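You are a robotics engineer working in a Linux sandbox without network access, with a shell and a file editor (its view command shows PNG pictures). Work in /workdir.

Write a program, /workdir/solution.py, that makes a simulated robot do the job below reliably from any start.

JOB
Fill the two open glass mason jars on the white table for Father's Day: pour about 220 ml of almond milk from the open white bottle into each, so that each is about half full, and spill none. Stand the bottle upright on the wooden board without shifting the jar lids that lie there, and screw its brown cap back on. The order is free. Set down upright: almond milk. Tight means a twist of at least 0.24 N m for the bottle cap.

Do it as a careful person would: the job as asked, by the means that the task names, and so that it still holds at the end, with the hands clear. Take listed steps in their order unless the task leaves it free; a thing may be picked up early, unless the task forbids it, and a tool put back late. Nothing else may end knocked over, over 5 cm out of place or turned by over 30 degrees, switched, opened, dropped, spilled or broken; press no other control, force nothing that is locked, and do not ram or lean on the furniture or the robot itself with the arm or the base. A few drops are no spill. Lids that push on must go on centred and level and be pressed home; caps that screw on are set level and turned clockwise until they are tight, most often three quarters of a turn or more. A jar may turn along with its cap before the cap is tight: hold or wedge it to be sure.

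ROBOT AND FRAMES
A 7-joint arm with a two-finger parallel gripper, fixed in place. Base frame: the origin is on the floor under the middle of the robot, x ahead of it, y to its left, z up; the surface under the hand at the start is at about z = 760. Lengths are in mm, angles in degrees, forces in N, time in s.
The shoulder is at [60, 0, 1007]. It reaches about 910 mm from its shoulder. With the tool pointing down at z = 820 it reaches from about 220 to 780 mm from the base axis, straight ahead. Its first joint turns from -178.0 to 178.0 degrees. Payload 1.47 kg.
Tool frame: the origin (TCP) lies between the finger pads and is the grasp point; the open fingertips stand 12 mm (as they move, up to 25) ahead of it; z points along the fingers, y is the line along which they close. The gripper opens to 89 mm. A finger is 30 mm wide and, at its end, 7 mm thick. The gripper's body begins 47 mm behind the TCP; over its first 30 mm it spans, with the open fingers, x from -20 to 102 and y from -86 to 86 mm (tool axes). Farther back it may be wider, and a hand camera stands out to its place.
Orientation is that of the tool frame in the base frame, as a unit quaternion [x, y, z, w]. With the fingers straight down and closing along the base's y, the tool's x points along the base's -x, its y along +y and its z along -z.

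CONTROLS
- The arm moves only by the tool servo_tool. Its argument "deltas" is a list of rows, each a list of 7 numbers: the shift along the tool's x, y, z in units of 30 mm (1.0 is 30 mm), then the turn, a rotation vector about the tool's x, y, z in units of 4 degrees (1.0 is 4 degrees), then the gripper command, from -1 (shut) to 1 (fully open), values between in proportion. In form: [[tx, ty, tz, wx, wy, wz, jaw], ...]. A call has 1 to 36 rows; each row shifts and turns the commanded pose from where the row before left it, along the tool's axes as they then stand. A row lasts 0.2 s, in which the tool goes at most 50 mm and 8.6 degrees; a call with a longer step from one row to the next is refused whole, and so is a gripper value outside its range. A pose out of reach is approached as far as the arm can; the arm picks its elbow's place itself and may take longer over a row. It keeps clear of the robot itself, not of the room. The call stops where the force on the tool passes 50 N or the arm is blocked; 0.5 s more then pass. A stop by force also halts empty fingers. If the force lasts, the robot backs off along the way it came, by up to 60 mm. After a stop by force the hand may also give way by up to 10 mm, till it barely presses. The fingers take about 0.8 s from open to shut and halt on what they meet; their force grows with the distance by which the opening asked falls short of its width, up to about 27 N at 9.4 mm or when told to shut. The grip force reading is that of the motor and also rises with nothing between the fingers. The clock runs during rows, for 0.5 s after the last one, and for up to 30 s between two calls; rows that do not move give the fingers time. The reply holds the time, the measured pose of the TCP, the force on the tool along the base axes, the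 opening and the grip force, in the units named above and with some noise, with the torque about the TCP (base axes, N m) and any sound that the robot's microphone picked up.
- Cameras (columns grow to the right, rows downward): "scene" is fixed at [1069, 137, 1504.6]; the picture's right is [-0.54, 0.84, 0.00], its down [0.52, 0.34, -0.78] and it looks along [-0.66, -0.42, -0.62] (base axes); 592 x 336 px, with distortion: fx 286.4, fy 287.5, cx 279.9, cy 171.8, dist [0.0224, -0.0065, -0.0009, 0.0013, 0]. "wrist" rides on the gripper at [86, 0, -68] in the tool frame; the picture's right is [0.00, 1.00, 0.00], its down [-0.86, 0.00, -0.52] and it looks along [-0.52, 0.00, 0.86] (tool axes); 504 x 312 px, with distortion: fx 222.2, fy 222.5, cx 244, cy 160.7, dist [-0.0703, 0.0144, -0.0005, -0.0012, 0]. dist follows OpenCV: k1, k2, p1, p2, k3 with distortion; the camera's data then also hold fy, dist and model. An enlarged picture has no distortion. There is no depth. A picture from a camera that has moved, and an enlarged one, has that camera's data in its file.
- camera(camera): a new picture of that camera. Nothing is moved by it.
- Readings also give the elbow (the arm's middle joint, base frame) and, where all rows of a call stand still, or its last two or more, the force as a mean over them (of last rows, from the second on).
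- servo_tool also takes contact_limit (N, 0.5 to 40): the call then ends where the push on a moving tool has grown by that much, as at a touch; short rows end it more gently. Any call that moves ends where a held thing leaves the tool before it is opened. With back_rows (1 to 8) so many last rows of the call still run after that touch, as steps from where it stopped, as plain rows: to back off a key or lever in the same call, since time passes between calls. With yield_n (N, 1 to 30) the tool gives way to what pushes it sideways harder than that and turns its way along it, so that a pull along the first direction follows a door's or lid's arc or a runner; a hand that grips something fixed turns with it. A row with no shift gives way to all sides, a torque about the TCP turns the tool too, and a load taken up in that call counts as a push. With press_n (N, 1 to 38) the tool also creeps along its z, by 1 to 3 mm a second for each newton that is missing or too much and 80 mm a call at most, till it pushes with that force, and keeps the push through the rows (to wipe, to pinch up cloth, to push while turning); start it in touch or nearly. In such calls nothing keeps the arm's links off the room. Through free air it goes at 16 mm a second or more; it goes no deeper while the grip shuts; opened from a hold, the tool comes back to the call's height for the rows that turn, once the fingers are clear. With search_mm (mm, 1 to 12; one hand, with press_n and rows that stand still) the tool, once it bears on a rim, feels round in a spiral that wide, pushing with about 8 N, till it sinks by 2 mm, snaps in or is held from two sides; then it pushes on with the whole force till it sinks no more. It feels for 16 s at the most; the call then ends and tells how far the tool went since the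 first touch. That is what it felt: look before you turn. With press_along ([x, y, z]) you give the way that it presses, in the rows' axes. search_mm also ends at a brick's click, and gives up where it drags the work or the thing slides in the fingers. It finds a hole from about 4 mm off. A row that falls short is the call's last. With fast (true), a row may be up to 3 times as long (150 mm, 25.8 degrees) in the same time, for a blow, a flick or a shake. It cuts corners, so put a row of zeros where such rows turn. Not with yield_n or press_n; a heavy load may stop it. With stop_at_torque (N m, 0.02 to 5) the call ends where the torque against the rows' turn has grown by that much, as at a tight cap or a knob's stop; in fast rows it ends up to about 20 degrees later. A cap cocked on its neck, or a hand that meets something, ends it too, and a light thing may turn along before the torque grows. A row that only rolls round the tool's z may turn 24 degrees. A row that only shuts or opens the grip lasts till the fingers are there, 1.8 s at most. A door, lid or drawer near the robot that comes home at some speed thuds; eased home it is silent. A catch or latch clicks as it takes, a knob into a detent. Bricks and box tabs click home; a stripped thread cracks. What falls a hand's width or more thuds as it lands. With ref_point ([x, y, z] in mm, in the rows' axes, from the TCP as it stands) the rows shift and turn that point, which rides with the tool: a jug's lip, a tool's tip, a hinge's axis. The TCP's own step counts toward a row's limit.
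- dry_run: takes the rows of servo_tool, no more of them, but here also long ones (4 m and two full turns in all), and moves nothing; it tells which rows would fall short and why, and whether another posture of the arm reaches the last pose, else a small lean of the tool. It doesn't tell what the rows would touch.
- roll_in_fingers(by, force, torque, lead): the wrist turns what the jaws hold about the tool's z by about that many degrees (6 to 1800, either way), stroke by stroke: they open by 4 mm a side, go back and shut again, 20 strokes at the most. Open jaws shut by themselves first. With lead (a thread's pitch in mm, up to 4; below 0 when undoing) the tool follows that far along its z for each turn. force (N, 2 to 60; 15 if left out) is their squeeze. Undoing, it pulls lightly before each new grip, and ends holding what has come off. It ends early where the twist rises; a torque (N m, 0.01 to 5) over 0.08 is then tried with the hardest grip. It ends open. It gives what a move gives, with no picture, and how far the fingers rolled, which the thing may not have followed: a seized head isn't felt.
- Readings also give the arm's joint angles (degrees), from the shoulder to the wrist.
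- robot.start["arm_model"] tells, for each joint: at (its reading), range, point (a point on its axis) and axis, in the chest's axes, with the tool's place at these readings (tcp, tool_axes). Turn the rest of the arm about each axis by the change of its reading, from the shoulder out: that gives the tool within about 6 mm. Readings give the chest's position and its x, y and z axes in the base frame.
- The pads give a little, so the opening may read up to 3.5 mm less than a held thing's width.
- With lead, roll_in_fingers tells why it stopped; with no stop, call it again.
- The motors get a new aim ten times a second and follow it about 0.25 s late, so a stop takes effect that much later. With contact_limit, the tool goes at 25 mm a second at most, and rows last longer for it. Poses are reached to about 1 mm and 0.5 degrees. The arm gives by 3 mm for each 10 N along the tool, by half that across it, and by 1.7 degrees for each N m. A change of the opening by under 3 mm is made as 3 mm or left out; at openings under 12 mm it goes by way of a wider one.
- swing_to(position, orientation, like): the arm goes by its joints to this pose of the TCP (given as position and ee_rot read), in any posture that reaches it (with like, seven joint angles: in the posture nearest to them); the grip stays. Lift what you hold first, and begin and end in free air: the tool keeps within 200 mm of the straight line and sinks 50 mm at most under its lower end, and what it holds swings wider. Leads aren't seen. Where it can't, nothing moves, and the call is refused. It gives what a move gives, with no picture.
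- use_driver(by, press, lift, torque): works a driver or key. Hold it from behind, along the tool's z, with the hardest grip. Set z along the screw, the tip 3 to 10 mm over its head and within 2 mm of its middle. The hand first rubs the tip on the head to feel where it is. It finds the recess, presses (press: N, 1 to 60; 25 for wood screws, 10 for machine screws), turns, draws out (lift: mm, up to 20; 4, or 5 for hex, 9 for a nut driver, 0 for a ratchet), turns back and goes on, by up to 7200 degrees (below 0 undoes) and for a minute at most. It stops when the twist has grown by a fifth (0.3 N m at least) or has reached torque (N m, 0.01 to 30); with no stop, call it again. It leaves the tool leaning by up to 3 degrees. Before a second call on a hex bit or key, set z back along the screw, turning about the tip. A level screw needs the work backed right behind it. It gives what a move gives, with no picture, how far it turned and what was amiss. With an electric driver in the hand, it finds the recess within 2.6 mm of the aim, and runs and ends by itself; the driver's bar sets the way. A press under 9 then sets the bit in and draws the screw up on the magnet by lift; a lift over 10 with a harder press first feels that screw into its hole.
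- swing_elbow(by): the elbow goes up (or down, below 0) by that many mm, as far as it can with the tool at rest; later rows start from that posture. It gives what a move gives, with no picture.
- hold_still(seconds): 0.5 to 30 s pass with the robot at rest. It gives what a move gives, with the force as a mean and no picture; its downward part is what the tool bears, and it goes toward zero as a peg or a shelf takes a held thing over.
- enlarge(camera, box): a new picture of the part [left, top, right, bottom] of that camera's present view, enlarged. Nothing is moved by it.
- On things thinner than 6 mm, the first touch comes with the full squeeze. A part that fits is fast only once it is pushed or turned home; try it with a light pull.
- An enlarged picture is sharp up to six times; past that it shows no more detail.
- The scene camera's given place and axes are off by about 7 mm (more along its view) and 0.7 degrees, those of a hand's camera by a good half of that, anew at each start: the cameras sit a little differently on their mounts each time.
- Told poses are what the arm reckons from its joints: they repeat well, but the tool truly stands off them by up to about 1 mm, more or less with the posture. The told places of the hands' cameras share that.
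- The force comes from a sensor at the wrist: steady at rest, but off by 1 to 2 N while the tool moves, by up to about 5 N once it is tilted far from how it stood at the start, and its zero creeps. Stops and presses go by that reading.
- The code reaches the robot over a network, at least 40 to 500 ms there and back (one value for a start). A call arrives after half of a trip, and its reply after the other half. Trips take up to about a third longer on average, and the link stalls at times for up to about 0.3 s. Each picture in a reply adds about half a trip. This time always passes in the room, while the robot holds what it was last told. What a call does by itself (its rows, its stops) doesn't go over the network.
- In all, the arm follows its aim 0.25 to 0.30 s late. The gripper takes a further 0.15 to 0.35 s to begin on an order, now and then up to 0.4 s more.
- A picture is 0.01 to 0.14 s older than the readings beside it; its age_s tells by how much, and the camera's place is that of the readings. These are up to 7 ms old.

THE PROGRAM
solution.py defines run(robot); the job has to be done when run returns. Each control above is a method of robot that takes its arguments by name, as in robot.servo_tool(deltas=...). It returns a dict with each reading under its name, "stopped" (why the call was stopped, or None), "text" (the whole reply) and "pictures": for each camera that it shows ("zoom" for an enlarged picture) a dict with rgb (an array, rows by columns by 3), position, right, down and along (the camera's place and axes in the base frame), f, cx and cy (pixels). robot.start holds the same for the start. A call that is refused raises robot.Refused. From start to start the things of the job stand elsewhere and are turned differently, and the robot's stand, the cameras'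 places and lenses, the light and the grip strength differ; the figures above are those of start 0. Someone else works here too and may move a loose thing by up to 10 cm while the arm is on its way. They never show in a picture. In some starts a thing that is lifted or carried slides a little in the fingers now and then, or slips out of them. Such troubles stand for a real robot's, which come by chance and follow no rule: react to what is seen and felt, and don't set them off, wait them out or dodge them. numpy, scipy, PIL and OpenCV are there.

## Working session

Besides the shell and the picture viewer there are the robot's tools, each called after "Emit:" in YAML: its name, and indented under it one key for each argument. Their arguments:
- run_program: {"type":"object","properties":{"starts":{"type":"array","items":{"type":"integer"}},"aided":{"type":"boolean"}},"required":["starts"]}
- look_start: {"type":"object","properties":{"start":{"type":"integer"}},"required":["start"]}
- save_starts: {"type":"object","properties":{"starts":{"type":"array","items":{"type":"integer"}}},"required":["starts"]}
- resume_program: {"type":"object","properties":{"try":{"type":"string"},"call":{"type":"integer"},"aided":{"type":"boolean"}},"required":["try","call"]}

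Start 0 reads:
time_s: 0.0
position: [134.6, -482.7, 1137.9]
ee_rot: [0.002, 1.0, -0.001, 0.001]
force: [0.0, 0.0, 0.0]
moment: [0.0, 0.0, 0.0]
gripper_width: 88.8
grip_force: 0.0
joint angles: [-79.6, 3.9, -1.8, 84.3, 0.2, 91.8, 98.9]
elbow: [71.0, -70.9, 1296.0]
chest position: [-0.0, 0.0, 1006.9]
chest axes: [[1.0, 0.0002, 0.0], [-0.0002, 1.0, 0.0], [0.0, 0.0, 1.0]]
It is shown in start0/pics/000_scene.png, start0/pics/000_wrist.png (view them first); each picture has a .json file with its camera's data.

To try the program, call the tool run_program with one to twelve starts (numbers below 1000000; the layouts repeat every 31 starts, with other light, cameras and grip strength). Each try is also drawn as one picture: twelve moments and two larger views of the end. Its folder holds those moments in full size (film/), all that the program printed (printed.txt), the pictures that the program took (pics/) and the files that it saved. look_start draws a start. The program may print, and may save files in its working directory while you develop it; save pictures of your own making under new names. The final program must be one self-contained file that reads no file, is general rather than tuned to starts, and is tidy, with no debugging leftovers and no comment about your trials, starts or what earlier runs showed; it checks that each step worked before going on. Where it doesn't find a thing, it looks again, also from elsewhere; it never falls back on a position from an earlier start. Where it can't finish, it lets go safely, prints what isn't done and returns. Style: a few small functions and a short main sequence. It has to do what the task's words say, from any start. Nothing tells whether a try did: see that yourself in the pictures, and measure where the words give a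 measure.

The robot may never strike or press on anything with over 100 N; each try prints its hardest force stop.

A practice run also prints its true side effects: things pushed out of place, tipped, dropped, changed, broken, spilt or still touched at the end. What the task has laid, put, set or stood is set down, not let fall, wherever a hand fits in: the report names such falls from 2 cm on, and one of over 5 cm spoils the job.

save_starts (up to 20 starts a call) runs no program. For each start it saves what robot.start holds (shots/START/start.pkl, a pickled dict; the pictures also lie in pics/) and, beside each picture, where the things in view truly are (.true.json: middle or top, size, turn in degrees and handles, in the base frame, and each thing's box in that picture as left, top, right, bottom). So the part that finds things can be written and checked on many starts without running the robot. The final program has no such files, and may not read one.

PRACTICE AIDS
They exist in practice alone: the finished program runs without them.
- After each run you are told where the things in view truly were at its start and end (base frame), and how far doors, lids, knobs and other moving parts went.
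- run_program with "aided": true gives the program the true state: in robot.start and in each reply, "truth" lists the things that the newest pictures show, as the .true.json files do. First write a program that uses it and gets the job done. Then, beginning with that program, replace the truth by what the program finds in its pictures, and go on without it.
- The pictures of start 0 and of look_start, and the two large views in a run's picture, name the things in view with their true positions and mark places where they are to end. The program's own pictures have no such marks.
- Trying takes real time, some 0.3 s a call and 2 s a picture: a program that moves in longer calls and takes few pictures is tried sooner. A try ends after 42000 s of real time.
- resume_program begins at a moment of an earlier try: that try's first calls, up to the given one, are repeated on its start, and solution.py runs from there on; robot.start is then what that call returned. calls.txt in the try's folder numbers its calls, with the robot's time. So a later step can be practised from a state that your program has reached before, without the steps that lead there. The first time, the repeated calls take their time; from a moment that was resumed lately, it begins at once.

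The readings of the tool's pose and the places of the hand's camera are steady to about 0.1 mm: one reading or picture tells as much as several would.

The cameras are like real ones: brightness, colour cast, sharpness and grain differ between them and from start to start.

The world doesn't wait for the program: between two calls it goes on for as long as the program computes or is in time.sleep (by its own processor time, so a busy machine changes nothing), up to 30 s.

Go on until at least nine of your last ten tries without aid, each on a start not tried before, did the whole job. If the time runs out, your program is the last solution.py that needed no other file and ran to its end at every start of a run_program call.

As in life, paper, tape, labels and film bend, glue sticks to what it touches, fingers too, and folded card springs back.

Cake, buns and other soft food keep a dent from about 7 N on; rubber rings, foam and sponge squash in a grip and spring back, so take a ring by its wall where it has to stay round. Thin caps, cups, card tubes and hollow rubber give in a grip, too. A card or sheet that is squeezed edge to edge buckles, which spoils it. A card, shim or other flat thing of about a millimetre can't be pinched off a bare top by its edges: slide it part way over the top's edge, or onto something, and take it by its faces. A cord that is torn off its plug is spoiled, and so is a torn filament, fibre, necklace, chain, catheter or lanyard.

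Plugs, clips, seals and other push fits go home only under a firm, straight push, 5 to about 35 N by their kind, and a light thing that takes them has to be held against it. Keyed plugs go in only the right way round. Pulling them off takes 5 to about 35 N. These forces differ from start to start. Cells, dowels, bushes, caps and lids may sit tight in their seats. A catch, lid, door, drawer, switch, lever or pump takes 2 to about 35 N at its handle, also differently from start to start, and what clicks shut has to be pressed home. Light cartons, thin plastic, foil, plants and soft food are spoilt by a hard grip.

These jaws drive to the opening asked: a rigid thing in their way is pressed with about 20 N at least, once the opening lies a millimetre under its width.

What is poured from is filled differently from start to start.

```bash
cd /workdir; ls -laR . | head -50; cat start0/pics/*.json; nproc; python3 -V
```

```text
.:
total 16
drwxr-xr-x  4 agent agent 4096 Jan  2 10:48 .
drwxr-xr-x 22 root  root  4096 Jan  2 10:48 ..
drwxr-xr-x  2 agent agent 4096 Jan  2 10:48 pics
drwxr-xr-x  3 agent agent 4096 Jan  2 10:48 start0

./pics:
total 8
drwxr-xr-x 2 agent agent 4096 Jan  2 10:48 .
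drwxr-xr-x 4 agent agent 4096 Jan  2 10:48 ..

./start0:
total 12
drwxr-xr-x 3 agent agent 4096 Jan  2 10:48 .
drwxr-xr-x 4 agent agent 4096 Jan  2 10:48 ..
drwxr-xr-x 2 agent agent 4096 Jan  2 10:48 pics

./start0/pics:
total 552
drwxr-xr-x 2 agent agent   4096 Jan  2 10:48 .
drwxr-xr-x 3 agent agent   4096 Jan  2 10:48 ..
-rw-r--r-- 1 agent agent    274 Jan  1  1970 000_scene.json
-rw-r--r-- 1 agent agent 300234 Jan  1  1970 000_scene.png
-rw-r--r-- 1 agent agent    272 Jan  1  1970 000_wrist.json
-rw-r--r-- 1 agent agent 242676 Jan  1  1970 000_wrist.png
{"position": [1069.0, 137.0, 1504.6], "right": [-0.5392, 0.8422, 0.0], "down": [0.5232, 0.335, -0.7836], "along": [-0.6599, -0.4225, -0.6213], "f": 286.4, "cx": 279.9, "cy": 171.8, "fy": 287.5, "dist": [0.0224, -0.0065, -0.0009, 0.0013, 0], "model": "radial", "age_s": 0.07}{"position": [48.5, -483.2, 1204.6], "right": [0.0034, 1.0, -0.001], "down": [0.8548, -0.0025, 0.519], "along": [0.519, -0.0026, -0.8548], "f": 222.2, "cx": 244.0, "cy": 160.7, "fy": 222.5, "dist": [-0.0703, 0.0144, -0.0005, -0.0012, 0], "model": "radial", "age_s": 0.039}2
Python 3.13.15
```

View /workdir/start0/pics/000_scene.png

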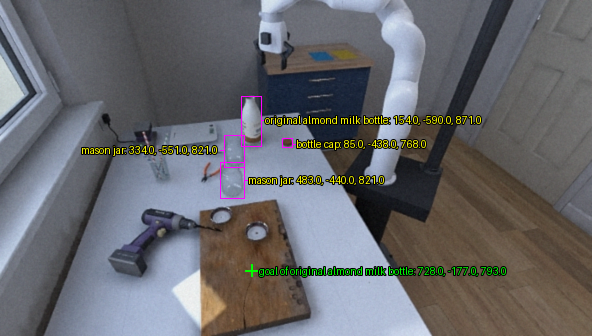

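View /workdir/start0/pics/000_wrist.png

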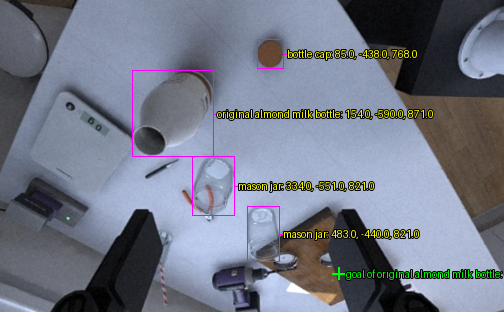

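Emit:
save_starts:
  starts: [0,1,2,3,4,5,6,7,8,9,10,11,12,13,14,15,16,17,18,19]

```text
shots/0: start.pkl, pics/000_scene.true.json, pics/000_wrist.true.json
shots/1: start.pkl, pics/000_scene.true.json, pics/000_wrist.true.json
shots/2: start.pkl, pics/000_scene.true.json, pics/000_wrist.true.json
shots/3: start.pkl, pics/000_scene.true.json, pics/000_wrist.true.json
shots/4: start.pkl, pics/000_scene.true.json, pics/000_wrist.true.json
shots/5: start.pkl, pics/000_scene.true.json, pics/000_wrist.true.json
shots/6: start.pkl, pics/000_scene.true.json, pics/000_wrist.true.json
shots/7: start.pkl, pics/000_scene.true.json, pics/000_wrist.true.json
shots/8: start.pkl, pics/000_scene.true.json, pics/000_wrist.true.json
shots/9: start.pkl, pics/000_scene.true.json, pics/000_wrist.true.json
shots/10: start.pkl, pics/000_scene.true.json, pics/000_wrist.true.json
shots/11: start.pkl, pics/000_scene.true.json, pics/000_wrist.true.json
shots/12: start.pkl, pics/000_scene.true.json, pics/000_wrist.true.json
shots/13: start.pkl, pics/000_scene.true.json, pics/000_wrist.true.json
shots/14: start.pkl, pics/000_scene.true.json, pics/000_wrist.true.json
shots/15: start.pkl, pics/000_scene.true.json, pics/000_wrist.true.json
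shots/16: start.pkl, pics/000_scene.true.json, pics/000_wrist.true.json
shots/17: start.pkl, pics/000_scene.true.json, pics/000_wrist.true.json
shots/18: start.pkl, pics/000_scene.true.json, pics/000_wrist.true.json
shots/19: start.pkl, pics/000_scene.true.json, pics/000_wrist.true.json
```

```bash
cd /workdir; ls -R shots | head -30; ls pics | head
```

```text
shots:
0
1
10
11
12
13
14
15
16
17
18
19
2
3
4
5
6
7
8
9

shots/0:
pics
start.pkl

shots/0/pics:
000_scene.json
000_scene.png
000_scene.true.json
```

Emit:
save_starts:
  starts: [20,21,22,23,24,25,26,27,28,29,30,31,32,33,34,35,36,37,38,39]

```text
shots/20: start.pkl, pics/000_scene.true.json, pics/000_wrist.true.json
shots/21: start.pkl, pics/000_scene.true.json, pics/000_wrist.true.json
shots/22: start.pkl, pics/000_scene.true.json, pics/000_wrist.true.json
shots/23: start.pkl, pics/000_scene.true.json, pics/000_wrist.true.json
shots/24: start.pkl, pics/000_scene.true.json, pics/000_wrist.true.json
shots/25: start.pkl, pics/000_scene.true.json, pics/000_wrist.true.json
shots/26: start.pkl, pics/000_scene.true.json, pics/000_wrist.true.json
shots/27: start.pkl, pics/000_scene.true.json, pics/000_wrist.true.json
shots/28: start.pkl, pics/000_scene.true.json, pics/000_wrist.true.json
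shots/29: start.pkl, pics/000_scene.true.json, pics/000_wrist.true.json
shots/30: start.pkl, pics/000_scene.true.json, pics/000_wrist.true.json
shots/31: start.pkl, pics/000_scene.true.json, pics/000_wrist.true.json
shots/32: start.pkl, pics/000_scene.true.json, pics/000_wrist.true.json
shots/33: start.pkl, pics/000_scene.true.json, pics/000_wrist.true.json
shots/34: start.pkl, pics/000_scene.true.json, pics/000_wrist.true.json
shots/35: start.pkl, pics/000_scene.true.json, pics/000_wrist.true.json
shots/36: start.pkl, pics/000_scene.true.json, pics/000_wrist.true.json
shots/37: start.pkl, pics/000_scene.true.json, pics/000_wrist.true.json
shots/38: start.pkl, pics/000_scene.true.json, pics/000_wrist.true.json
shots/39: start.pkl, pics/000_scene.true.json, pics/000_wrist.true.json
```

```bash
cd /workdir; cat shots/0/pics/000_scene.true.json; echo; cat shots/0/pics/000_wrist.true.json; echo; python3 -c "
import pickle
d=pickle.load(open('shots/0/start.pkl','rb'))
for k,v in d.items():
    if k=='pictures':
        for c,p in v.items(): print(c,{a:(b if a!='rgb' else b.shape) for a,b in p.items()})
    else: print(k,':',v)
"; pip list 2>/dev/null
```

```text
{"time_s": 0.0, "things": [{"name": "original almond milk bottle", "centre": [154.0, -590.0, 871.0], "size": [86.0, 86.0, 222.0], "yaw": 49.0, "tilt": 0, "foot_top_z": [760.0, 982.0], "box": [241, 96, 261, 146]}, {"name": "mason jar", "centre": [334.0, -551.0, 821.0], "size": [76.0, 76.0, 122.0], "yaw": -38.0, "tilt": 0, "foot_top_z": [760.0, 882.0], "box": [224, 135, 244, 167]}, {"name": "mason jar", "centre": [483.0, -440.0, 821.0], "size": [76.0, 76.0, 122.0], "yaw": -173.0, "tilt": 0, "foot_top_z": [760.0, 882.0], "box": [220, 162, 244, 198]}, {"name": "backing board", "top": [728.0, -177.0, 793.0], "size": [260.0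, 220.0], "yaw": -135.0}, {"name": "bottle cap", "centre": [85.0, -438.0, 768.0], "size": [45.0, 45.0, 17.0], "yaw": -135.0, "tilt": 0, "foot_top_z": [760.0, 777.0], "box": [282, 138, 292, 147]}]}
{"time_s": 0.0, "things": [{"name": "original almond milk bottle", "centre": [154.0, -590.0, 871.0], "size": [86.0, 86.0, 222.0], "yaw": 49.0, "tilt": 0, "foot_top_z": [760.0, 982.0], "box": [132, 70, 213, 156]}, {"name": "mason jar", "centre": [334.0, -551.0, 821.0], "size": [76.0, 76.0, 122.0], "yaw": -38.0, "tilt": 0, "foot_top_z": [760.0, 882.0], "box": [192, 156, 234, 215]}, {"name": "mason jar", "centre": [483.0, -440.0, 821.0], "size": [76.0, 76.0, 122.0], "yaw": -173.0, "tilt": 0, "foot_top_z": [760.0, 882.0], "box": [247, 206, 279, 261]}, {"name": "backing board", "top": [728.0, -177.0, 793.0], "size": [260.0, 220.0], "yaw": -135.0}, {"name": "bottle cap", "centre": [85.0, -438.0, 768.0], "size": [45.0, 45.0, 17.0], "yaw": -135.0, "tilt": 0, "foot_top_z": [760.0, 777.0], "box": [257, 39, 283, 68]}]}
stopped : None
text : time_s: 0.0
position: [134.6, -482.7, 1137.9]
ee_rot: [0.002, 1.0, -0.001, 0.001]
force: [0.0, 0.0, 0.0]
moment: [0.0, 0.0, 0.0]
gripper_width: 88.8
grip_force: 0.0
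joint angles: [-79.6, 3.9, -1.8, 84.3, 0.2, 91.8, 98.9]
elbow: [71.0, -70.9, 1296.0]
chest position: [-0.0, 0.0, 1006.9]
chest axes: [[1.0, 0.0002, 0.0], [-0.0002, 1.0, 0.0], [0.0, 0.0, 1.0]]
time_s : 0.0
position : [134.6, -482.7, 1137.9]
ee_rot : [0.002, 1.0, -0.001, 0.001]
force : [0.0, 0.0, 0.0]
moment : [0.0, 0.0, 0.0]
gripper_width : 88.8
grip_force : 0.0
joint angles : [-79.6, 3.9, -1.8, 84.3, 0.2, 91.8, 98.9]
elbow : [71.0, -70.9, 1296.0]
chest position : [-0.0, 0.0, 1006.9]
chest axes : [[1.0, 0.0002, 0.0], [-0.0002, 1.0, 0.0], [0.0, 0.0, 1.0]]
scene {'position': array([1069. ,  137. , 1504.6]), 'right': array([-0.5392,  0.8422,  0.    ]), 'down': array([ 0.5232,  0.335 , -0.7836]), 'along': array([-0.6599, -0.4225, -0.6213]), 'f': 286.4, 'cx': 279.9, 'cy': 171.8, 'fy': 287.5, 'dist': array([ 0.0224, -0.0065, -0.0009,  0.0013,  0.    ]), 'model': 'radial', 'age_s': 0.07, 'rgb': (336, 592, 3)}
wrist {'position': array([  48.5, -483.2, 1204.6]), 'right': array([ 0.0034,  1.    , -0.001 ]), 'down': array([ 0.8548, -0.0025,  0.519 ]), 'along': array([ 0.519 , -0.0026, -0.8548]), 'f': 222.2, 'cx': 244.0, 'cy': 160.7, 'fy': 222.5, 'dist': array([-0.0703,  0.0144, -0.0005, -0.0012,  0.    ]), 'model': 'radial', 'age_s': 0.039, 'rgb': (312, 504, 3)}
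arm_model : {'at': [-79.56, 3.86, -1.8, 84.26, 0.17, 91.76, 98.87], 'range': [[-175.0, 175.0], [-116.0, 118.0], [-175.0, 175.0], [-3.0, 181.0], [-175.0, 175.0], [-95.0, 178.0], [-175.0, 175.0]], 'point': [[60.0, 0.0, 0.0], [60.0, 0.0, 0.0], [63.6, -19.4, 292.3], [71.4, -71.2, 288.8], [122.7, -407.1, 377.5], [122.7, -407.1, 377.5], [134.2, -482.4, 280.6]], 'axis': [[0.0, 0.0, 1.0], [0.9834, 0.1812, 0.0], [0.0122, -0.0663, 0.9977], [0.9886, 0.1503, -0.0021], [0.1503, -0.9881, 0.0328], [0.9886, 0.1504, 0.0009], [0.0012, -0.0019, -1.0]], 'slides': [False, False, False, False, False, False, False], 'tcp': [134.4, -482.7, 130.8], 'tool_axes': [[-1.0, 0.0039, -0.0012], [0.0039, 1.0, -0.0019], [0.0012, -0.0019, -1.0]]}
```

```bash
cd /workdir; cat > tab.py <<'E'
import pickle,json,numpy as np
for s in range(40):
    d=pickle.load(open(f'shots/{s}/start.pkl','rb'))
    t=json.load(open(f'shots/{s}/pics/000_scene.true.json'))['things']
    print(s,'tcp',d['position'],d['ee_rot'],'cam',d['pictures']['scene']['position'],d['pictures']['scene']['f'],d['pictures']['wrist']['f'], 'chest',d['chest position'])
    for o in t:
        print('    ',o['name'][:20],o.get('centre',o.get('top')),o['size'],o['yaw'],o.get('foot_top_z'))
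E
python3 tab.py
cat > mont.py <<'E'
import sys
from PIL import Image, ImageDraw
import pickle
def mont(ims,cols,out):
    w=max(i.width for i in ims);h=max(i.height for i in ims)
    M=Image.new('RGB',(w*cols,h*((len(ims)+cols-1)//cols)))
    for k,i in enumerate(ims): M.paste(i,(w*(k%cols),h*(k//cols)))
    M.save(out)
if __name__=='__main__':
    for cam in ('scene','wrist'):
        for b in range(0,36,12):
            ims=[]
            for s in range(b,b+12):
                i=Image.fromarray(pickle.load(open(f'shots/{s}/start.pkl','rb'))['pictures'][cam]['rgb'])
                ImageDraw.Draw(i).text((5,5),str(s),fill=(255,255,0)); ims.append(i)
            mont(ims,3,f'/tmp/m_{cam}_{b}.png')
E
python3 mont.py
```

```text
0 tcp [134.6, -482.7, 1137.9] [0.002, 1.0, -0.001, 0.001] cam [1069.   137.  1504.6] 286.4 222.2 chest [-0.0, 0.0, 1006.9]
     original almond milk [154.0, -590.0, 871.0] [86.0, 86.0, 222.0] 49.0 [760.0, 982.0]
     mason jar [334.0, -551.0, 821.0] [76.0, 76.0, 122.0] -38.0 [760.0, 882.0]
     mason jar [483.0, -440.0, 821.0] [76.0, 76.0, 122.0] -173.0 [760.0, 882.0]
     backing board [728.0, -177.0, 793.0] [260.0, 220.0] -135.0 None
     bottle cap [85.0, -438.0, 768.0] [45.0, 45.0, 17.0] -135.0 [760.0, 777.0]
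1 tcp [234.1, -370.7, 1218.6] [-0.001, 1.0, -0.001, -0.001] cam [ 390.  -800.8 1395.4] 426.5 222.2 chest [-0.1, -0.1, 1006.8]
     original almond milk [448.0, -292.0, 871.0] [86.0, 86.0, 222.0] -50.0 [760.0, 982.0]
     mason jar [448.0, -158.0, 821.0] [76.0, 76.0, 122.0] -100.0 [760.0, 882.0]
     mason jar [454.0, 8.0, 821.0] [76.0, 76.0, 122.0] 7.0 [760.0, 882.0]
     backing board [590.0, 390.0, 793.0] [260.0, 220.0] -90.0 None
2 tcp [375.0, -114.2, 1194.6] [0.0, 1.0, 0.0, 0.0] cam [ 902.2  665.8 1587.3] 295.8 222.2 chest [0.1, 0.1, 1006.9]
     original almond milk [607.0, -450.0, 871.0] [86.0, 86.0, 222.0] 92.0 [760.0, 982.0]
     mason jar [641.0, -189.0, 821.0] [76.0, 76.0, 122.0] -15.0 [760.0, 882.0]
     mason jar [592.0, -63.0, 821.0] [76.0, 76.0, 122.0] 97.0 [760.0, 882.0]
     backing board [690.0, 340.0, 793.0] [260.0, 220.0] -90.0 None
3 tcp [391.5, 6.7, 1216.8] [0.001, 1.0, 0.0, 0.0] cam [ 319.3  785.9 1630.4] 299.6 222.2 chest [-0.2, 0.0, 1006.9]
     original almond milk [478.0, -267.0, 871.0] [86.0, 86.0, 222.0] -157.0 [760.0, 982.0]
     mason jar [579.0, -149.0, 821.0] [76.0, 76.0, 122.0] -21.0 [760.0, 882.0]
     mason jar [456.0, 18.0, 821.0] [76.0, 76.0, 122.0] 103.0 [760.0, 882.0]
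     backing board [590.0, 390.0, 793.0] [260.0, 220.0] -90.0 None
4 tcp [389.3, -41.6, 1218.3] [0.0, 1.0, 0.0, 0.0] cam [ 354.3  807.5 1716.7] 309.8 222.2 chest [0.1, 0.2, 1007.0]
     original almond milk [493.0, -108.0, 871.0] [86.0, 86.0, 222.0] 8.0 [760.0, 982.0]
     mason jar [589.0, 24.0, 821.0] [76.0, 76.0, 122.0] 124.0 [760.0, 882.0]
     mason jar [448.0, 41.0, 821.0] [76.0, 76.0, 122.0] 91.0 [760.0, 882.0]
     backing board [590.0, 440.0, 793.0] [260.0, 220.0] -90.0 None
5 tcp [390.8, 21.4, 1137.2] [0.0, 1.0, -0.001, 0.0] cam [ 563.6  879.4 1479.7] 289.5 222.2 chest [-0.0, 0.0, 1007.0]
     original almond milk [487.0, -303.0, 871.0] [86.0, 86.0, 222.0] 83.0 [760.0, 982.0]
     mason jar [576.0, -64.0, 821.0] [76.0, 76.0, 122.0] -11.0 [760.0, 882.0]
     mason jar [494.0, -186.0, 821.0] [76.0, 76.0, 122.0] 151.0 [760.0, 882.0]
     backing board [590.0, 390.0, 793.0] [260.0, 220.0] -90.0 None
6 tcp [-61.3, -462.9, 1166.2] [0.0, 1.0, 0.0, 0.0] cam [ 903.9  217.3 1703.6] 254.1 222.2 chest [0.2, 0.1, 1006.8]
     original almond milk [132.0, -743.0, 871.0] [86.0, 86.0, 222.0] -30.0 [760.0, 982.0]
     mason jar [262.0, -438.0, 821.0] [76.0, 76.0, 122.0] -154.0 [760.0, 882.0]
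     mason jar [380.0, -363.0, 821.0] [76.0, 76.0, 122.0] -31.0 [760.0, 882.0]
     backing board [764.0, -141.0, 793.0] [260.0, 220.0] -135.0 None
     bottle cap [120.0, -403.0, 768.0] [45.0, 45.0, 17.0] -135.0 [760.0, 777.0]
7 tcp [410.6, -132.6, 1175.5] [0.0, 1.0, 0.0, -0.001] cam [ -29.7 -684.4 1787.5] 317.5 222.2 chest [0.3, 0.1, 1006.7]
     original almond milk [124.0, -606.0, 871.0] [86.0, 86.0, 222.0] -71.0 [760.0, 982.0]
     mason jar [288.0, -564.0, 821.0] [76.0, 76.0, 122.0] -121.0 [760.0, 882.0]
     mason jar [435.0, -398.0, 821.0] [76.0, 76.0, 122.0] 4.0 [760.0, 882.0]
     backing board [728.0, -177.0, 793.0] [260.0, 220.0] -135.0 None
     screw band [619.0, -230.0, 801.0] [72.0, 72.0, 16.0] -74.0 [793.0, 808.0]
     drilled jar lid [619.0, -230.0, 796.0] [68.0, 68.0, 4.0] -74.0 [794.0, 798.0]
8 tcp [334.3, -319.7, 1118.2] [0.0, 1.0, 0.0, 0.0] cam [  97.2  735.7 1695.7] 297.8 222.2 chest [-0.1, -0.1, 1007.1]
     original almond milk [446.0, -375.0, 871.0] [86.0, 86.0, 222.0] -119.0 [760.0, 982.0]
     mason jar [575.0, -55.0, 821.0] [76.0, 76.0, 122.0] 11.0 [760.0, 882.0]
     mason jar [527.0, 78.0, 821.0] [76.0, 76.0, 122.0] -21.0 [760.0, 882.0]
     backing board [590.0, 440.0, 793.0] [260.0, 220.0] -90.0 None
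     bottle cap [320.0, -200.0, 768.0] [45.0, 45.0, 17.0] -90.0 [760.0, 777.0]
9 tcp [298.7, -382.2, 1131.4] [0.0, 1.0, 0.001, 0.0] cam [-710.9 -867.  1655.7] 465.2 222.2 chest [-0.1, 0.0, 1006.8]
     original almond milk [57.0, -666.0, 871.0] [86.0, 86.0, 222.0] -127.0 [760.0, 982.0]
     mason jar [306.0, -394.0, 821.0] [76.0, 76.0, 122.0] -172.0 [760.0, 882.0]
     mason jar [496.0, -468.0, 821.0] [76.0, 76.0, 122.0] 150.0 [760.0, 882.0]
     backing board [728.0, -177.0, 793.0] [260.0, 220.0] -135.0 None
     bottle cap [85.0, -438.0, 768.0] [45.0, 45.0, 17.0] -135.0 [760.0, 777.0]Traceback (most recent call last):
  File "/workdir/tab.py", line 7, in <module>
    print('    ',o['name'][:20],o.get('centre',o.get('top')),o['size'],o['yaw'],o.get('foot_top_z'))
                                                             ~^^^^^^^^
KeyError: 'size'
```

```bash
cd /workdir; cat > tab.py <<'E'
import pickle,json,numpy as np
for s in range(40):
    d=pickle.load(open(f'shots/{s}/start.pkl','rb'))
    t=json.load(open(f'shots/{s}/pics/000_scene.true.json'))['things']+json.load(open(f'shots/{s}/pics/000_wrist.true.json'))['things']
    seen=set(); out=[]
    for o in t:
        c=o.get('centre',o.get('top'))
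        k=(o['name'],str(c))
        if k in seen: continue
        seen.add(k)
        if c is None: out.append(str(o)); continue
        out.append(f"{o['name'].split()[-1]}{[int(x) for x in c]}"+(f"y{o['yaw']}" if 'board' in o['name'] else ''))
    print(s,'tcp',[int(x) for x in d['position']],'cam',d['pictures']['scene']['position'].astype(int),d['pictures']['scene']['f'],' '.join(sorted(out)))
E
python3 tab.py; python3 -c "
import json,glob
S=set()
for f in glob.glob('/workdir/shots/*/pics/*.true.json'):
    for o in json.load(open(f))['things']: S.add((o['name'],str(o.get('size'))))
print(S)"
```

```text
0 tcp [134, -482, 1137] cam [1069  137 1504] 286.4 board[728, -177, 793]y-135.0 bottle[154, -590, 871] cap[85, -438, 768] jar[334, -551, 821] jar[483, -440, 821]
1 tcp [234, -370, 1218] cam [ 390 -800 1395] 426.5 board[590, 390, 793]y-90.0 bottle[448, -292, 871] jar[448, -158, 821] jar[454, 8, 821]
2 tcp [375, -114, 1194] cam [ 902  665 1587] 295.8 board[690, 340, 793]y-90.0 bottle[607, -450, 871] jar[592, -63, 821] jar[641, -189, 821]
3 tcp [391, 6, 1216] cam [ 319  785 1630] 299.6 board[590, 390, 793]y-90.0 bottle[478, -267, 871] jar[456, 18, 821] jar[579, -149, 821]
4 tcp [389, -41, 1218] cam [ 354  807 1716] 309.8 board[590, 440, 793]y-90.0 bottle[493, -108, 871] jar[448, 41, 821] jar[589, 24, 821]
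5 tcp [390, 21, 1137] cam [ 563  879 1479] 289.5 board[590, 390, 793]y-90.0 bottle[487, -303, 871] jar[494, -186, 821] jar[576, -64, 821]
6 tcp [-61, -462, 1166] cam [ 903  217 1703] 254.1 board[764, -141, 793]y-135.0 bottle[132, -743, 871] cap[120, -403, 768] jar[262, -438, 821] jar[380, -363, 821]
7 tcp [410, -132, 1175] cam [ -29 -684 1787] 317.5 band[619, -230, 801] board[728, -177, 793]y-135.0 bottle[124, -606, 871] jar[288, -564, 821] jar[435, -398, 821] lid[619, -230, 796]
8 tcp [334, -319, 1118] cam [  97  735 1695] 297.8 board[590, 440, 793]y-90.0 bottle[446, -375, 871] cap[320, -200, 768] jar[527, 78, 821] jar[575, -55, 821]
9 tcp [298, -382, 1131] cam [-710 -867 1655] 465.2 board[728, -177, 793]y-135.0 bottle[57, -666, 871] cap[85, -438, 768] handle[433, -575, 765] jar[306, -394, 821] jar[496, -468, 821]
10 tcp [374, -272, 1201] cam [ -26 -808 1843] 281.0 board[728, -177, 793]y-135.0 bottle[92, -778, 871] jar[345, -560, 821] jar[489, -455, 821]
11 tcp [422, -190, 1194] cam [-446 -499 1650] 465.2 board[764, -141, 793]y-135.0 bottle[79, -721, 871] jar[286, -440, 821] jar[374, -330, 821]
12 tcp [342, -198, 1174] cam [-404 -206 1573] 391.7 board[764, -141, 793]y-135.0 bottle[192, -619, 871] jar[460, -362, 821] jar[530, -440, 821]
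13 tcp [136, -351, 1120] cam [1066 -279 1693] 311.2 board[764, -212, 793]y-135.0 bottle[179, -677, 871] cap[120, -474, 768] jar[381, -572, 821] jar[453, -431, 821]
14 tcp [431, 62, 1123] cam [1076  347 1656] 342.6 band[550, 275, 801] band[653, 183, 801] board[590, 390, 793]y-90.0 bottle[453, -436, 871] jar[560, 29, 821] jar[581, -156, 821] lid[550, 275, 796] lid[653, 183, 796]
15 tcp [-124, -354, 1189] cam [1124   53 1485] 293.7 board[728, -177, 793]y-135.0 bottle[111, -623, 871] jar[231, -515, 821] jar[335, -366, 821]
16 tcp [363, 25, 1193] cam [ 233 -636 1492] 387.1 board[590, 440, 793]y-90.0 bottle[470, -221, 871] jar[495, 80, 821] jar[593, -39, 821]
17 tcp [1, -464, 1149] cam [ 587  303 1712] 284.2 board[693, -212, 793]y-135.0 bottle[56, -699, 871] cap[50, -474, 768] jar[209, -630, 821] jar[310, -467, 821]
18 tcp [337, -238, 1216] cam [-371 -271 1733] 465.2 board[693, -212, 793]y-135.0 bottle[47, -706, 871] jar[244, -569, 821] jar[281, -450, 821]
19 tcp [128, -444, 1166] cam [-425 -142 1612] 465.2 board[764, -212, 793]y-135.0 bottle[89, -723, 871] cap[120, -474, 768] jar[189, -629, 821] jar[373, -440, 821]
20 tcp [420, -194, 1176] cam [-372 -208 1767] 465.2 band[619, -230, 801] board[728, -177, 793]y-135.0 bottle[58, -730, 871] jar[257, -430, 821] jar[382, -349, 821] lid[619, -230, 796]
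21 tcp [-71, -382, 1151] cam [1121  -86 1635] 289.6 board[764, -141, 793]y-135.0 bottle[107, -675, 871] cap[120, -403, 768] jar[268, -514, 821] jar[409, -314, 821]
22 tcp [45, -371, 1192] cam [-370 -506 1703] 420.1 board[728, -247, 793]y-135.0 bottle[64, -740, 871] cap[85, -509, 768] jar[197, -583, 821] jar[431, -503, 821]
23 tcp [188, -340, 1219] cam [ 323  639 1736] 267.2 board[590, 340, 793]y-90.0 bottle[539, -407, 871] jar[431, -185, 821] jar[540, -81, 821]
24 tcp [-59, -421, 1142] cam [ 886 -771 1724] 370.7 board[728, -247, 793]y-135.0 bottle[115, -776, 871] cap[85, -509, 768] jar[301, -597, 821] jar[429, -559, 821]
25 tcp [162, -454, 1135] cam [1090  106 1755] 377.1 board[590, 340, 793]y-90.0 bottle[477, -559, 871] cap[320, -300, 768] jar[480, -256, 821] jar[500, -102, 821]
26 tcp [320, 3, 1175] cam [-171 -267 1826] 414.8 board[590, 340, 793]y-90.0 bottle[437, -514, 871] jar[544, -265, 821] jar[631, -34, 821]
27 tcp [230, -316, 1223] cam [1071  -98 1743] 429.2 board[590, 390, 793]y-90.0 bottle[481, -446, 871] jar[432, -207, 821] jar[531, -96, 821]
28 tcp [356, -256, 1219] cam [-415 -134 1703] 465.2 board[693, -212, 793]y-135.0 bottle[50, -743, 871] jar[277, -516, 821] jar[325, -409, 821]
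29 tcp [119, -350, 1143] cam [1070  391 1831] 380.3 board[693, -212, 793]y-135.0 bottle[105, -689, 871] cap[50, -474, 768] jar[274, -514, 821] jar[366, -443, 821]
30 tcp [400, -298, 1116] cam [-548 -361 1600] 465.2 band[619, -230, 801] band[627, -368, 801] board[728, -177, 793]y-135.0 bottle[42, -750, 871] handle[433, -575, 765] jar[282, -480, 821] jar[493, -457, 821] lid[619, -230, 796] lid[627, -368, 796]
31 tcp [154, -411, 1207] cam [ 684  495 1489] 321.7 board[728, -177, 793]y-135.0 bottle[154, -590, 871] cap[85, -438, 768] jar[334, -551, 821] jar[483, -440, 821]
32 tcp [358, -23, 1164] cam [  50 -809 1879] 465.2 board[590, 390, 793]y-90.0 bottle[448, -292, 871] jar[448, -158, 821] jar[454, 8, 821]
33 tcp [299, -435, 1143] cam [ 782  590 1727] 277.7 board[690, 340, 793]y-90.0 bottle[607, -450, 871] cap[420, -300, 768] jar[592, -63, 821] jar[641, -189, 821]
34 tcp [391, 7, 1218] cam [ 682  860 1448] 299.9 board[590, 390, 793]y-90.0 bottle[478, -267, 871] jar[456, 18, 821] jar[579, -149, 821]
35 tcp [396, -84, 1167] cam [ 733  720 1703] 315.9 board[590, 440, 793]y-90.0 bottle[493, -108, 871] cap[320, -200, 768] jar[448, 41, 821] jar[589, 24, 821]
36 tcp [293, 128, 1203] cam [ 621  809 1561] 283.1 board[590, 390, 793]y-90.0 bottle[487, -303, 871] jar[494, -186, 821] jar[576, -64, 821]
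37 tcp [241, -315, 1151] cam [ 144 -964 1743] 295.0 board[764, -141, 793]y-135.0 bottle[132, -743, 871] cap[120, -403, 768] jar[262, -438, 821] jar[380, -363, 821]
38 tcp [400, -233, 1221] cam [1282  -50 1909] 403.7 board[728, -177, 793]y-135.0 bottle[124, -606, 871] jar[288, -564, 821] jar[435, -398, 821]
39 tcp [399, 234, 1187] cam [ -99 -414 1738] 415.9 band[550, 325, 801] board[590, 440, 793]y-90.0 bottle[446, -375, 871] jar[527, 78, 821] jar[575, -55, 821] lid[550, 325, 796]
{('screw band', '[72.0, 72.0, 16.0]'), ('clippers handle', 'None'), ('original almond milk bottle', '[86.0, 86.0, 222.0]'), ('mason jar', '[76.0, 76.0, 122.0]'), ('drilled jar lid', '[68.0, 68.0, 4.0]'), ('backing board', '[260.0, 220.0]'), ('bottle cap', '[45.0, 45.0, 17.0]'), ('pilot-holed jar lid', '[68.0, 68.0, 4.0]')}
```

View /tmp/m_scene_0.png

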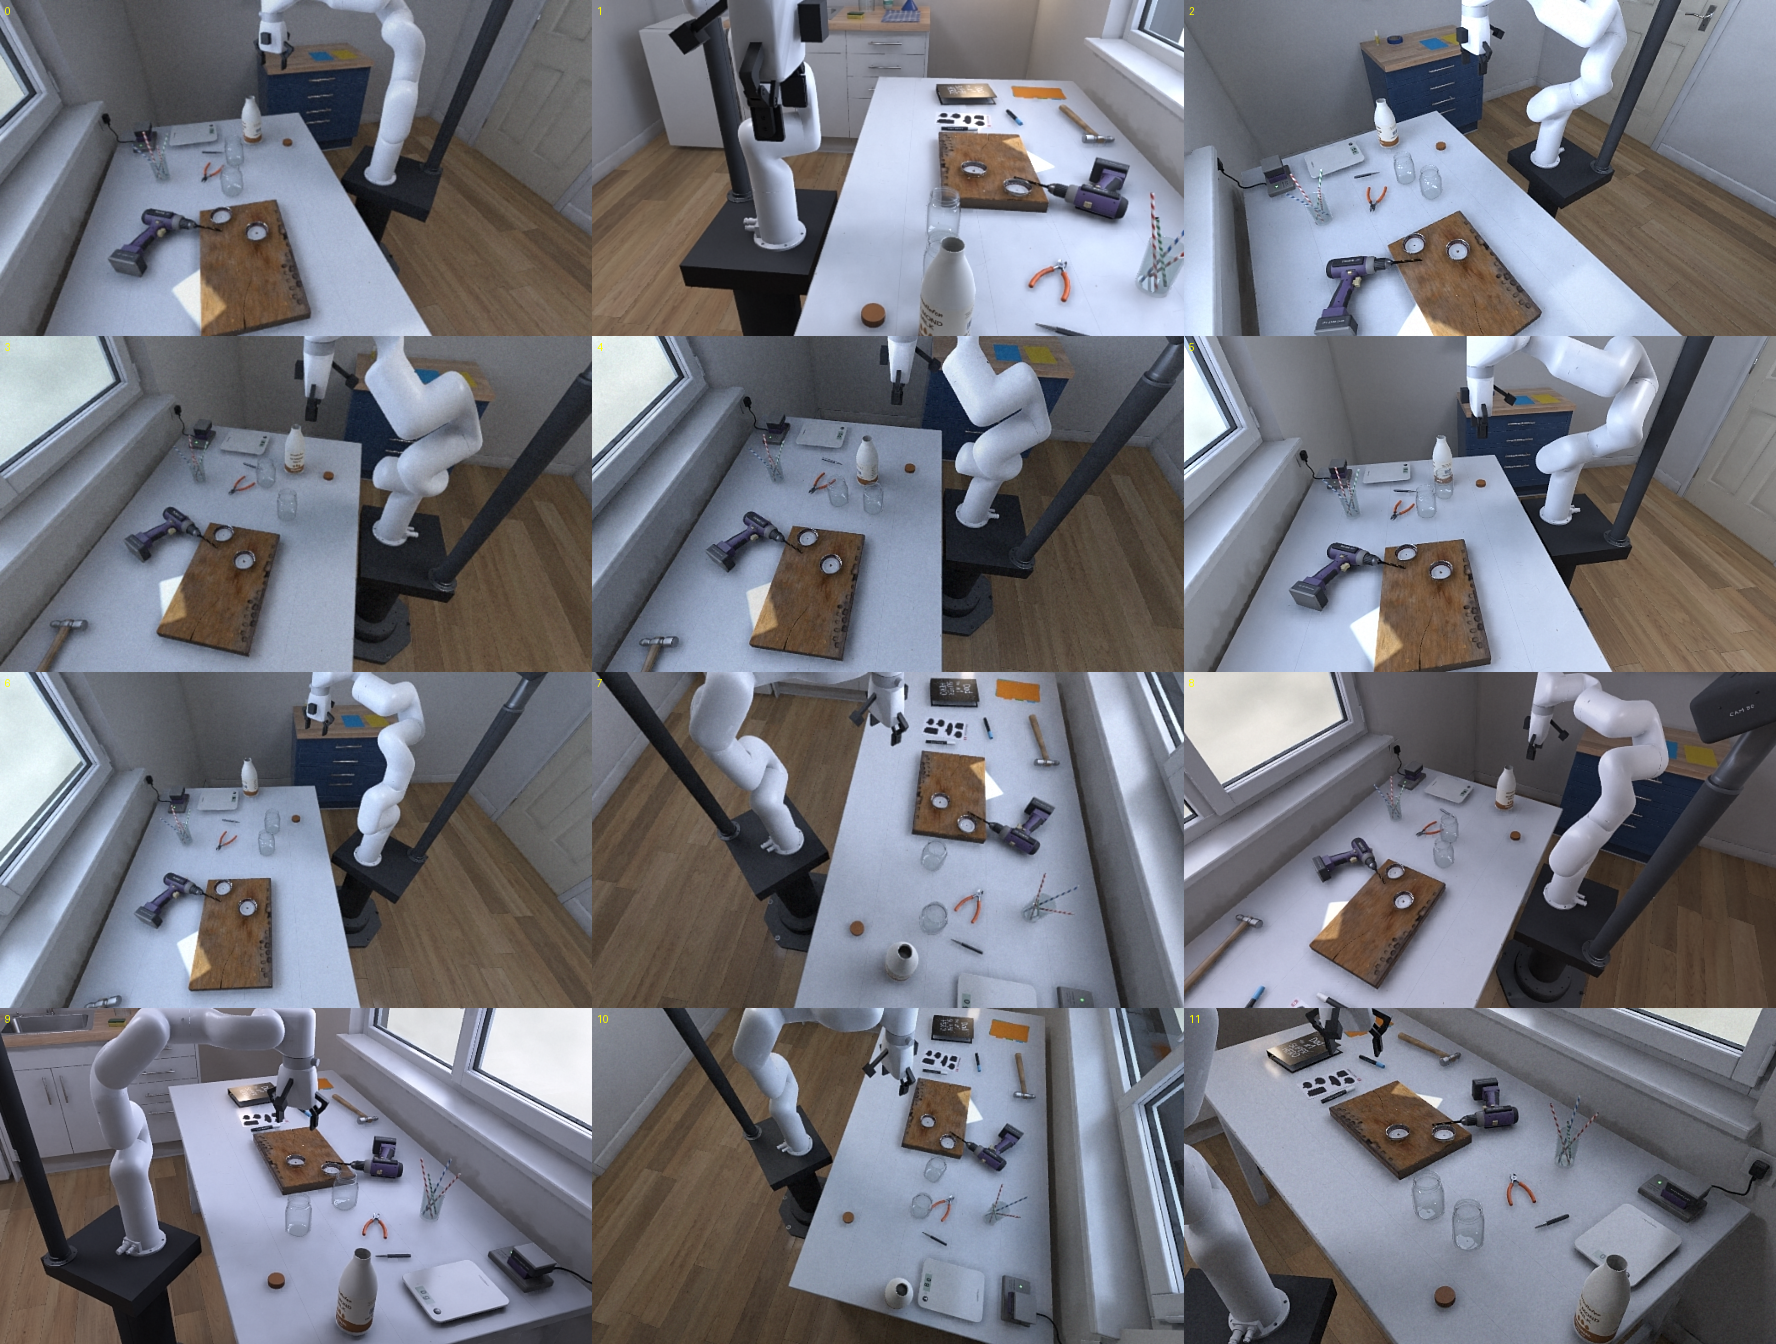

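View /tmp/m_wrist_0.png

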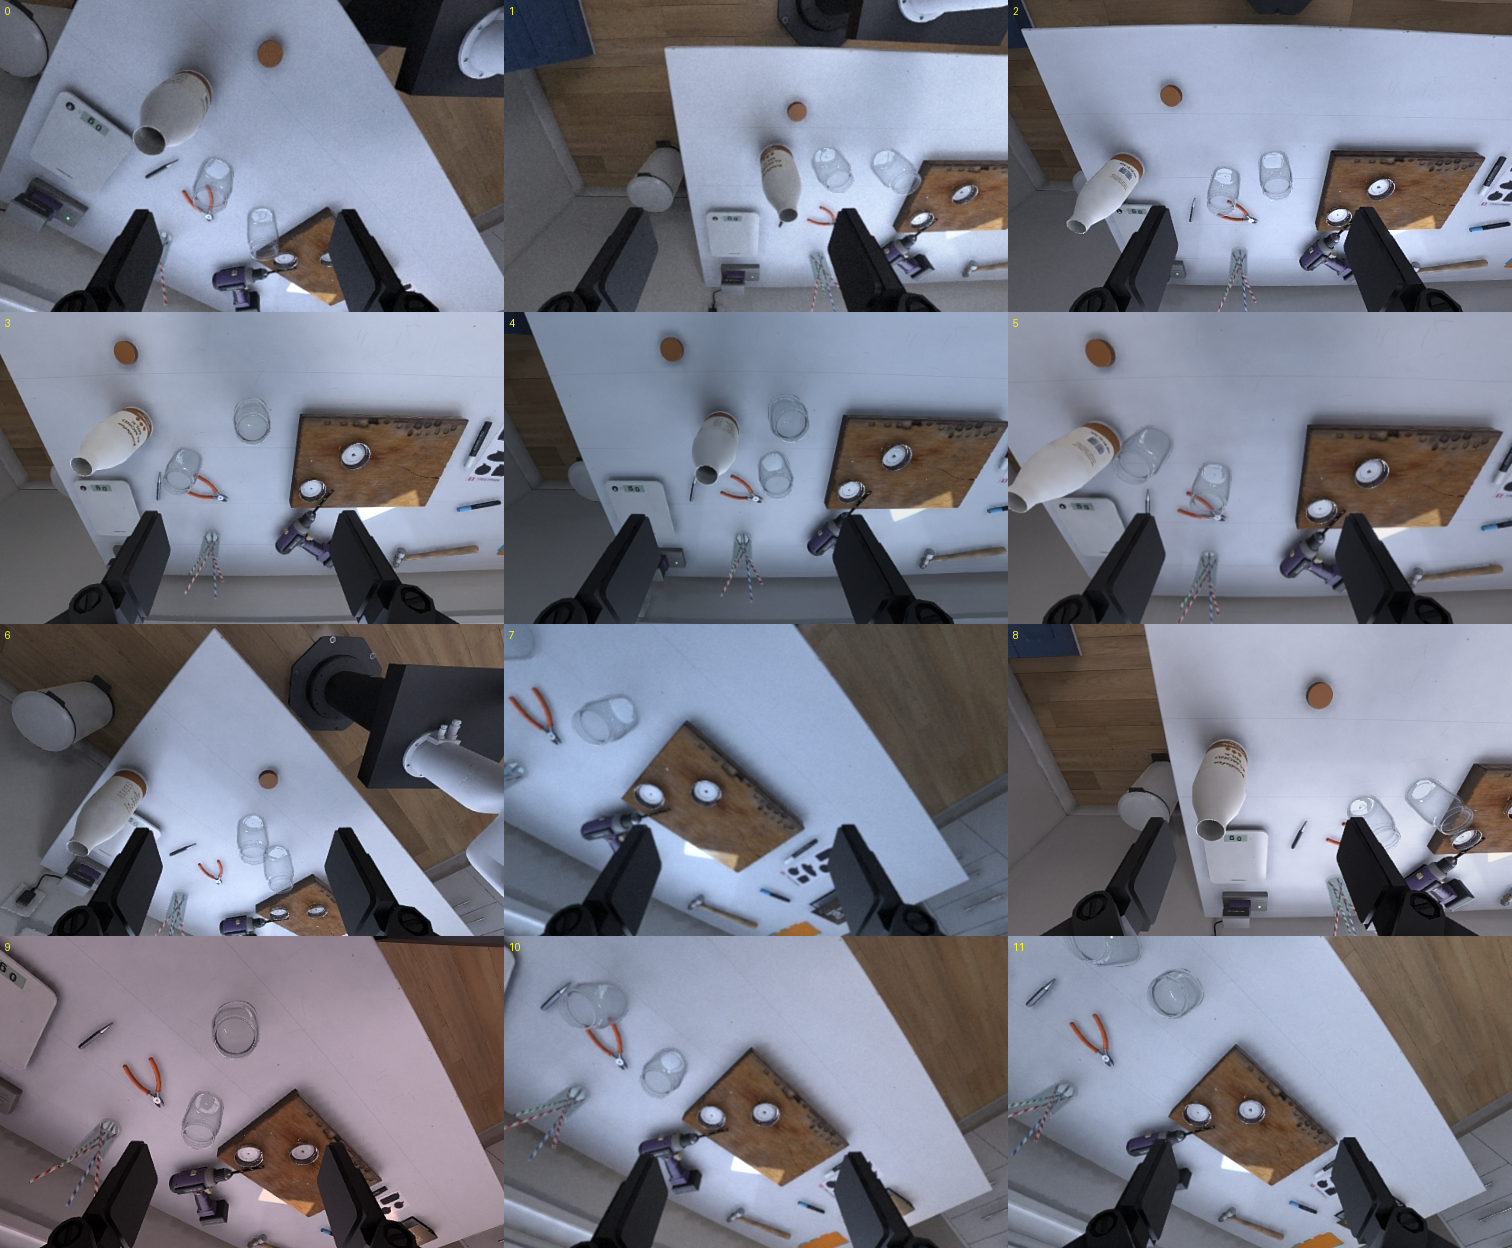

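```bash
cd /workdir; cat > solution.py <<'E'
import numpy as np, json
def run(robot):
    print(json.dumps(robot.start['truth']))
    print([a for a in dir(robot) if not a.startswith('_')])
    for t in robot.start['truth']:
        print(t)
    for cam,box in (('scene',[215,90,305,150]),('scene',[205,130,275,205]),('scene',[170,190,330,336]),('wrist',[120,60,230,165]),('wrist',[180,150,300,270]),('wrist',[240,25,310,80])):
        r=robot.enlarge(camera=cam,box=box)
        print(r['text'])
        print({k:(v if k!='rgb' else v.shape) for k,v in r['pictures']['zoom'].items()})
    for i in range(10):
        r=robot.hold_still(seconds=1)
        print(r['time_s'],r['force'],r['moment'])
    print(r['text'])
    for i in range(6):
        r=robot.hold_still(seconds=10)
        print(r['time_s'],r['force'],r['moment'])
    r=robot.servo_tool(deltas=[[0,0,0,0,0,0,1]]*5)
    print(r['text'], r['pictures'].keys(), r.keys())
    r=robot.dry_run(deltas=[[-20,0,0,0,0,0,1],[-20,0,0,0,0,0,1]])
    print(r)
E
```

```text
(no output)
```

Emit:
run_program:
  starts: [0]
  aided: true

```text
start 0: the program ran to its end; ended at 81 s after 24 calls; force stops 0; side effects: none; picture: runs/003_start0/film.png
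truly, at the start (base frame, mm): original almond milk bottle middle [154.0, -590.0, 871.0], turned 49.0 degrees; mason jar middle [334.0, -551.0, 821.0], turned -38.0 degrees; mason jar middle [483.0, -440.0, 821.0], turned -173.0 degrees; backing board top [728.0, -177.0, 793.0], turned -135.0 degrees; bottle cap middle [85.0, -438.0, 768.0], turned -135.0 degrees
truly, at the end (base frame, mm): original almond milk bottle middle [154.0, -590.0, 871.0], turned 49.0 degrees; mason jar middle [334.0, -551.0, 821.0], turned -38.0 degrees; mason jar middle [483.0, -440.0, 821.0], turned -173.0 degrees; backing board top [728.0, -177.0, 793.0], turned -135.0 degrees; bottle cap middle [85.0, -438.0, 768.0], turned -135.0 degrees
 0.0]
13.1 [-0.2, 0.1, -0.1] [-0.01, -0.03, 0.0]
14.6 [0.0, 0.2, -0.1] [-0.03, -0.01, 0.0]
16.2 [-0.2, 0.2, 0.1] [-0.03, -0.04, 0.0]
time_s: 16.2
position: [134.5, -482.7, 1137.9]
ee_rot: [0.002, 1.0, -0.001, 0.001]
force: [-0.2, 0.2, 0.1]
mean force: [-0.03, 0.03, -0.02]
moment: [-0.03, -0.04, 0.0]
gripper_width: 88.8
grip_force: 0.1
joint angles: [-79.6, 3.9, -1.8, 84.3, 0.2, 91.8, 98.9]
elbow: [71.0, -70.9, 1296.0]
chest position: [-0.0, 0.0, 1006.9]
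chest axes: [[1.0, 0.0, 0.0], [0.0, 1.0, 0.0], [0.0, 0.0, 1.0]]
26.8 [0.0, -0.1, -0.1] [0.01, 0.0, 0.0]
37.3 [0.1, 0.2, -0.2] [-0.02, 0.01, 0.0]
47.9 [-0.3, -0.1, 0.0] [0.01, -0.04, 0.0]
58.5 [-0.1, 0.0, -0.2] [0.0, -0.02, 0.0]
69.0 [0.0, 0.1, 0.3] [-0.01, 0.0, 0.0]
79.6 [-0.2, 0.0, 0.0] [0.01, -0.02, 0.0]
time_s: 81.2
position: [134.5, -482.7, 1137.9]
ee_rot: [0.002, 1.0, -0.001, 0.001]
force: [-0.2, 0.3, 0.1]
mean force: [-0.16, 0.04, 0.04]
moment: [-0.04, -0.03, 0.0]
gripper_width: 88.8
grip_force: 0.1
joint angles: [-79.6, 3.9, -1.8, 84.3, 0.2, 91.8, 98.9]
elbow: [71.0, -70.9, 1296.0]
joints allow a turn about the tool's z of: [70.0, -270.0]
chest position: [-0.0, 0.0, 1006.9]
chest axes: [[1.0, 0.0, 0.0], [0.0, 1.0, 0.0], [0.0, 0.0, 1.0]] dict_keys([]) dict_keys(['stopped', 'text', 'time_s', 'position', 'ee_rot', 'force', 'mean force', 'moment', 'gripper_width', 'grip_force', 'joint angles', 'elbow', "joints allow a turn about the tool's z of", 'chest position', 'chest axes', 'truth', 'pictures'])
{'stopped': None, 'text': 'would fall short: row 1, 2 (row 1: the arm is stretched; short by 311.0 mm and 0.0 degrees; no clear posture reaches the last pose from here)', 'would fall short': 'row 1, 2 (row 1: the arm is stretched; short by 311.0 mm and 0.0 degrees; no clear posture reaches the last pose from here)', 'truth': [{'name': 'original almond milk bottle', 'centre': [154.0, -590.0, 871.0], 'size': [86.0, 86.0, 222.0], 'yaw': 49.0, 'tilt': 0, 'foot_top_z': [760.0, 982.0]}, {'name': 'mason jar', 'centre': [334.0, -551.0, 821.0], 'size': [76.0, 76.0, 122.0], 'yaw': -38.0, 'tilt': 0, 'foot_top_z': [760.0, 882.0]}, {'name': 'mason jar', 'centre': [483.0, -440.0, 821.0], 'size': [76.0, 76.0, 122.0], 'yaw': -173.0, 'tilt': 0, 'foot_top_z': [760.0, 882.0]}, {'name': 'backing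 board', 'top': [728.0, -177.0, 793.0], 'size': [260.0, 220.0], 'yaw': -135.0}, {'name': 'bottle cap', 'centre': [85.0, -438.0, 768.0], 'size': [45.0, 45.0, 17.0], 'yaw': -135.0, 'tilt': 0, 'foot_top_z': [760.0, 777.0]}], 'pictures': {}}
```

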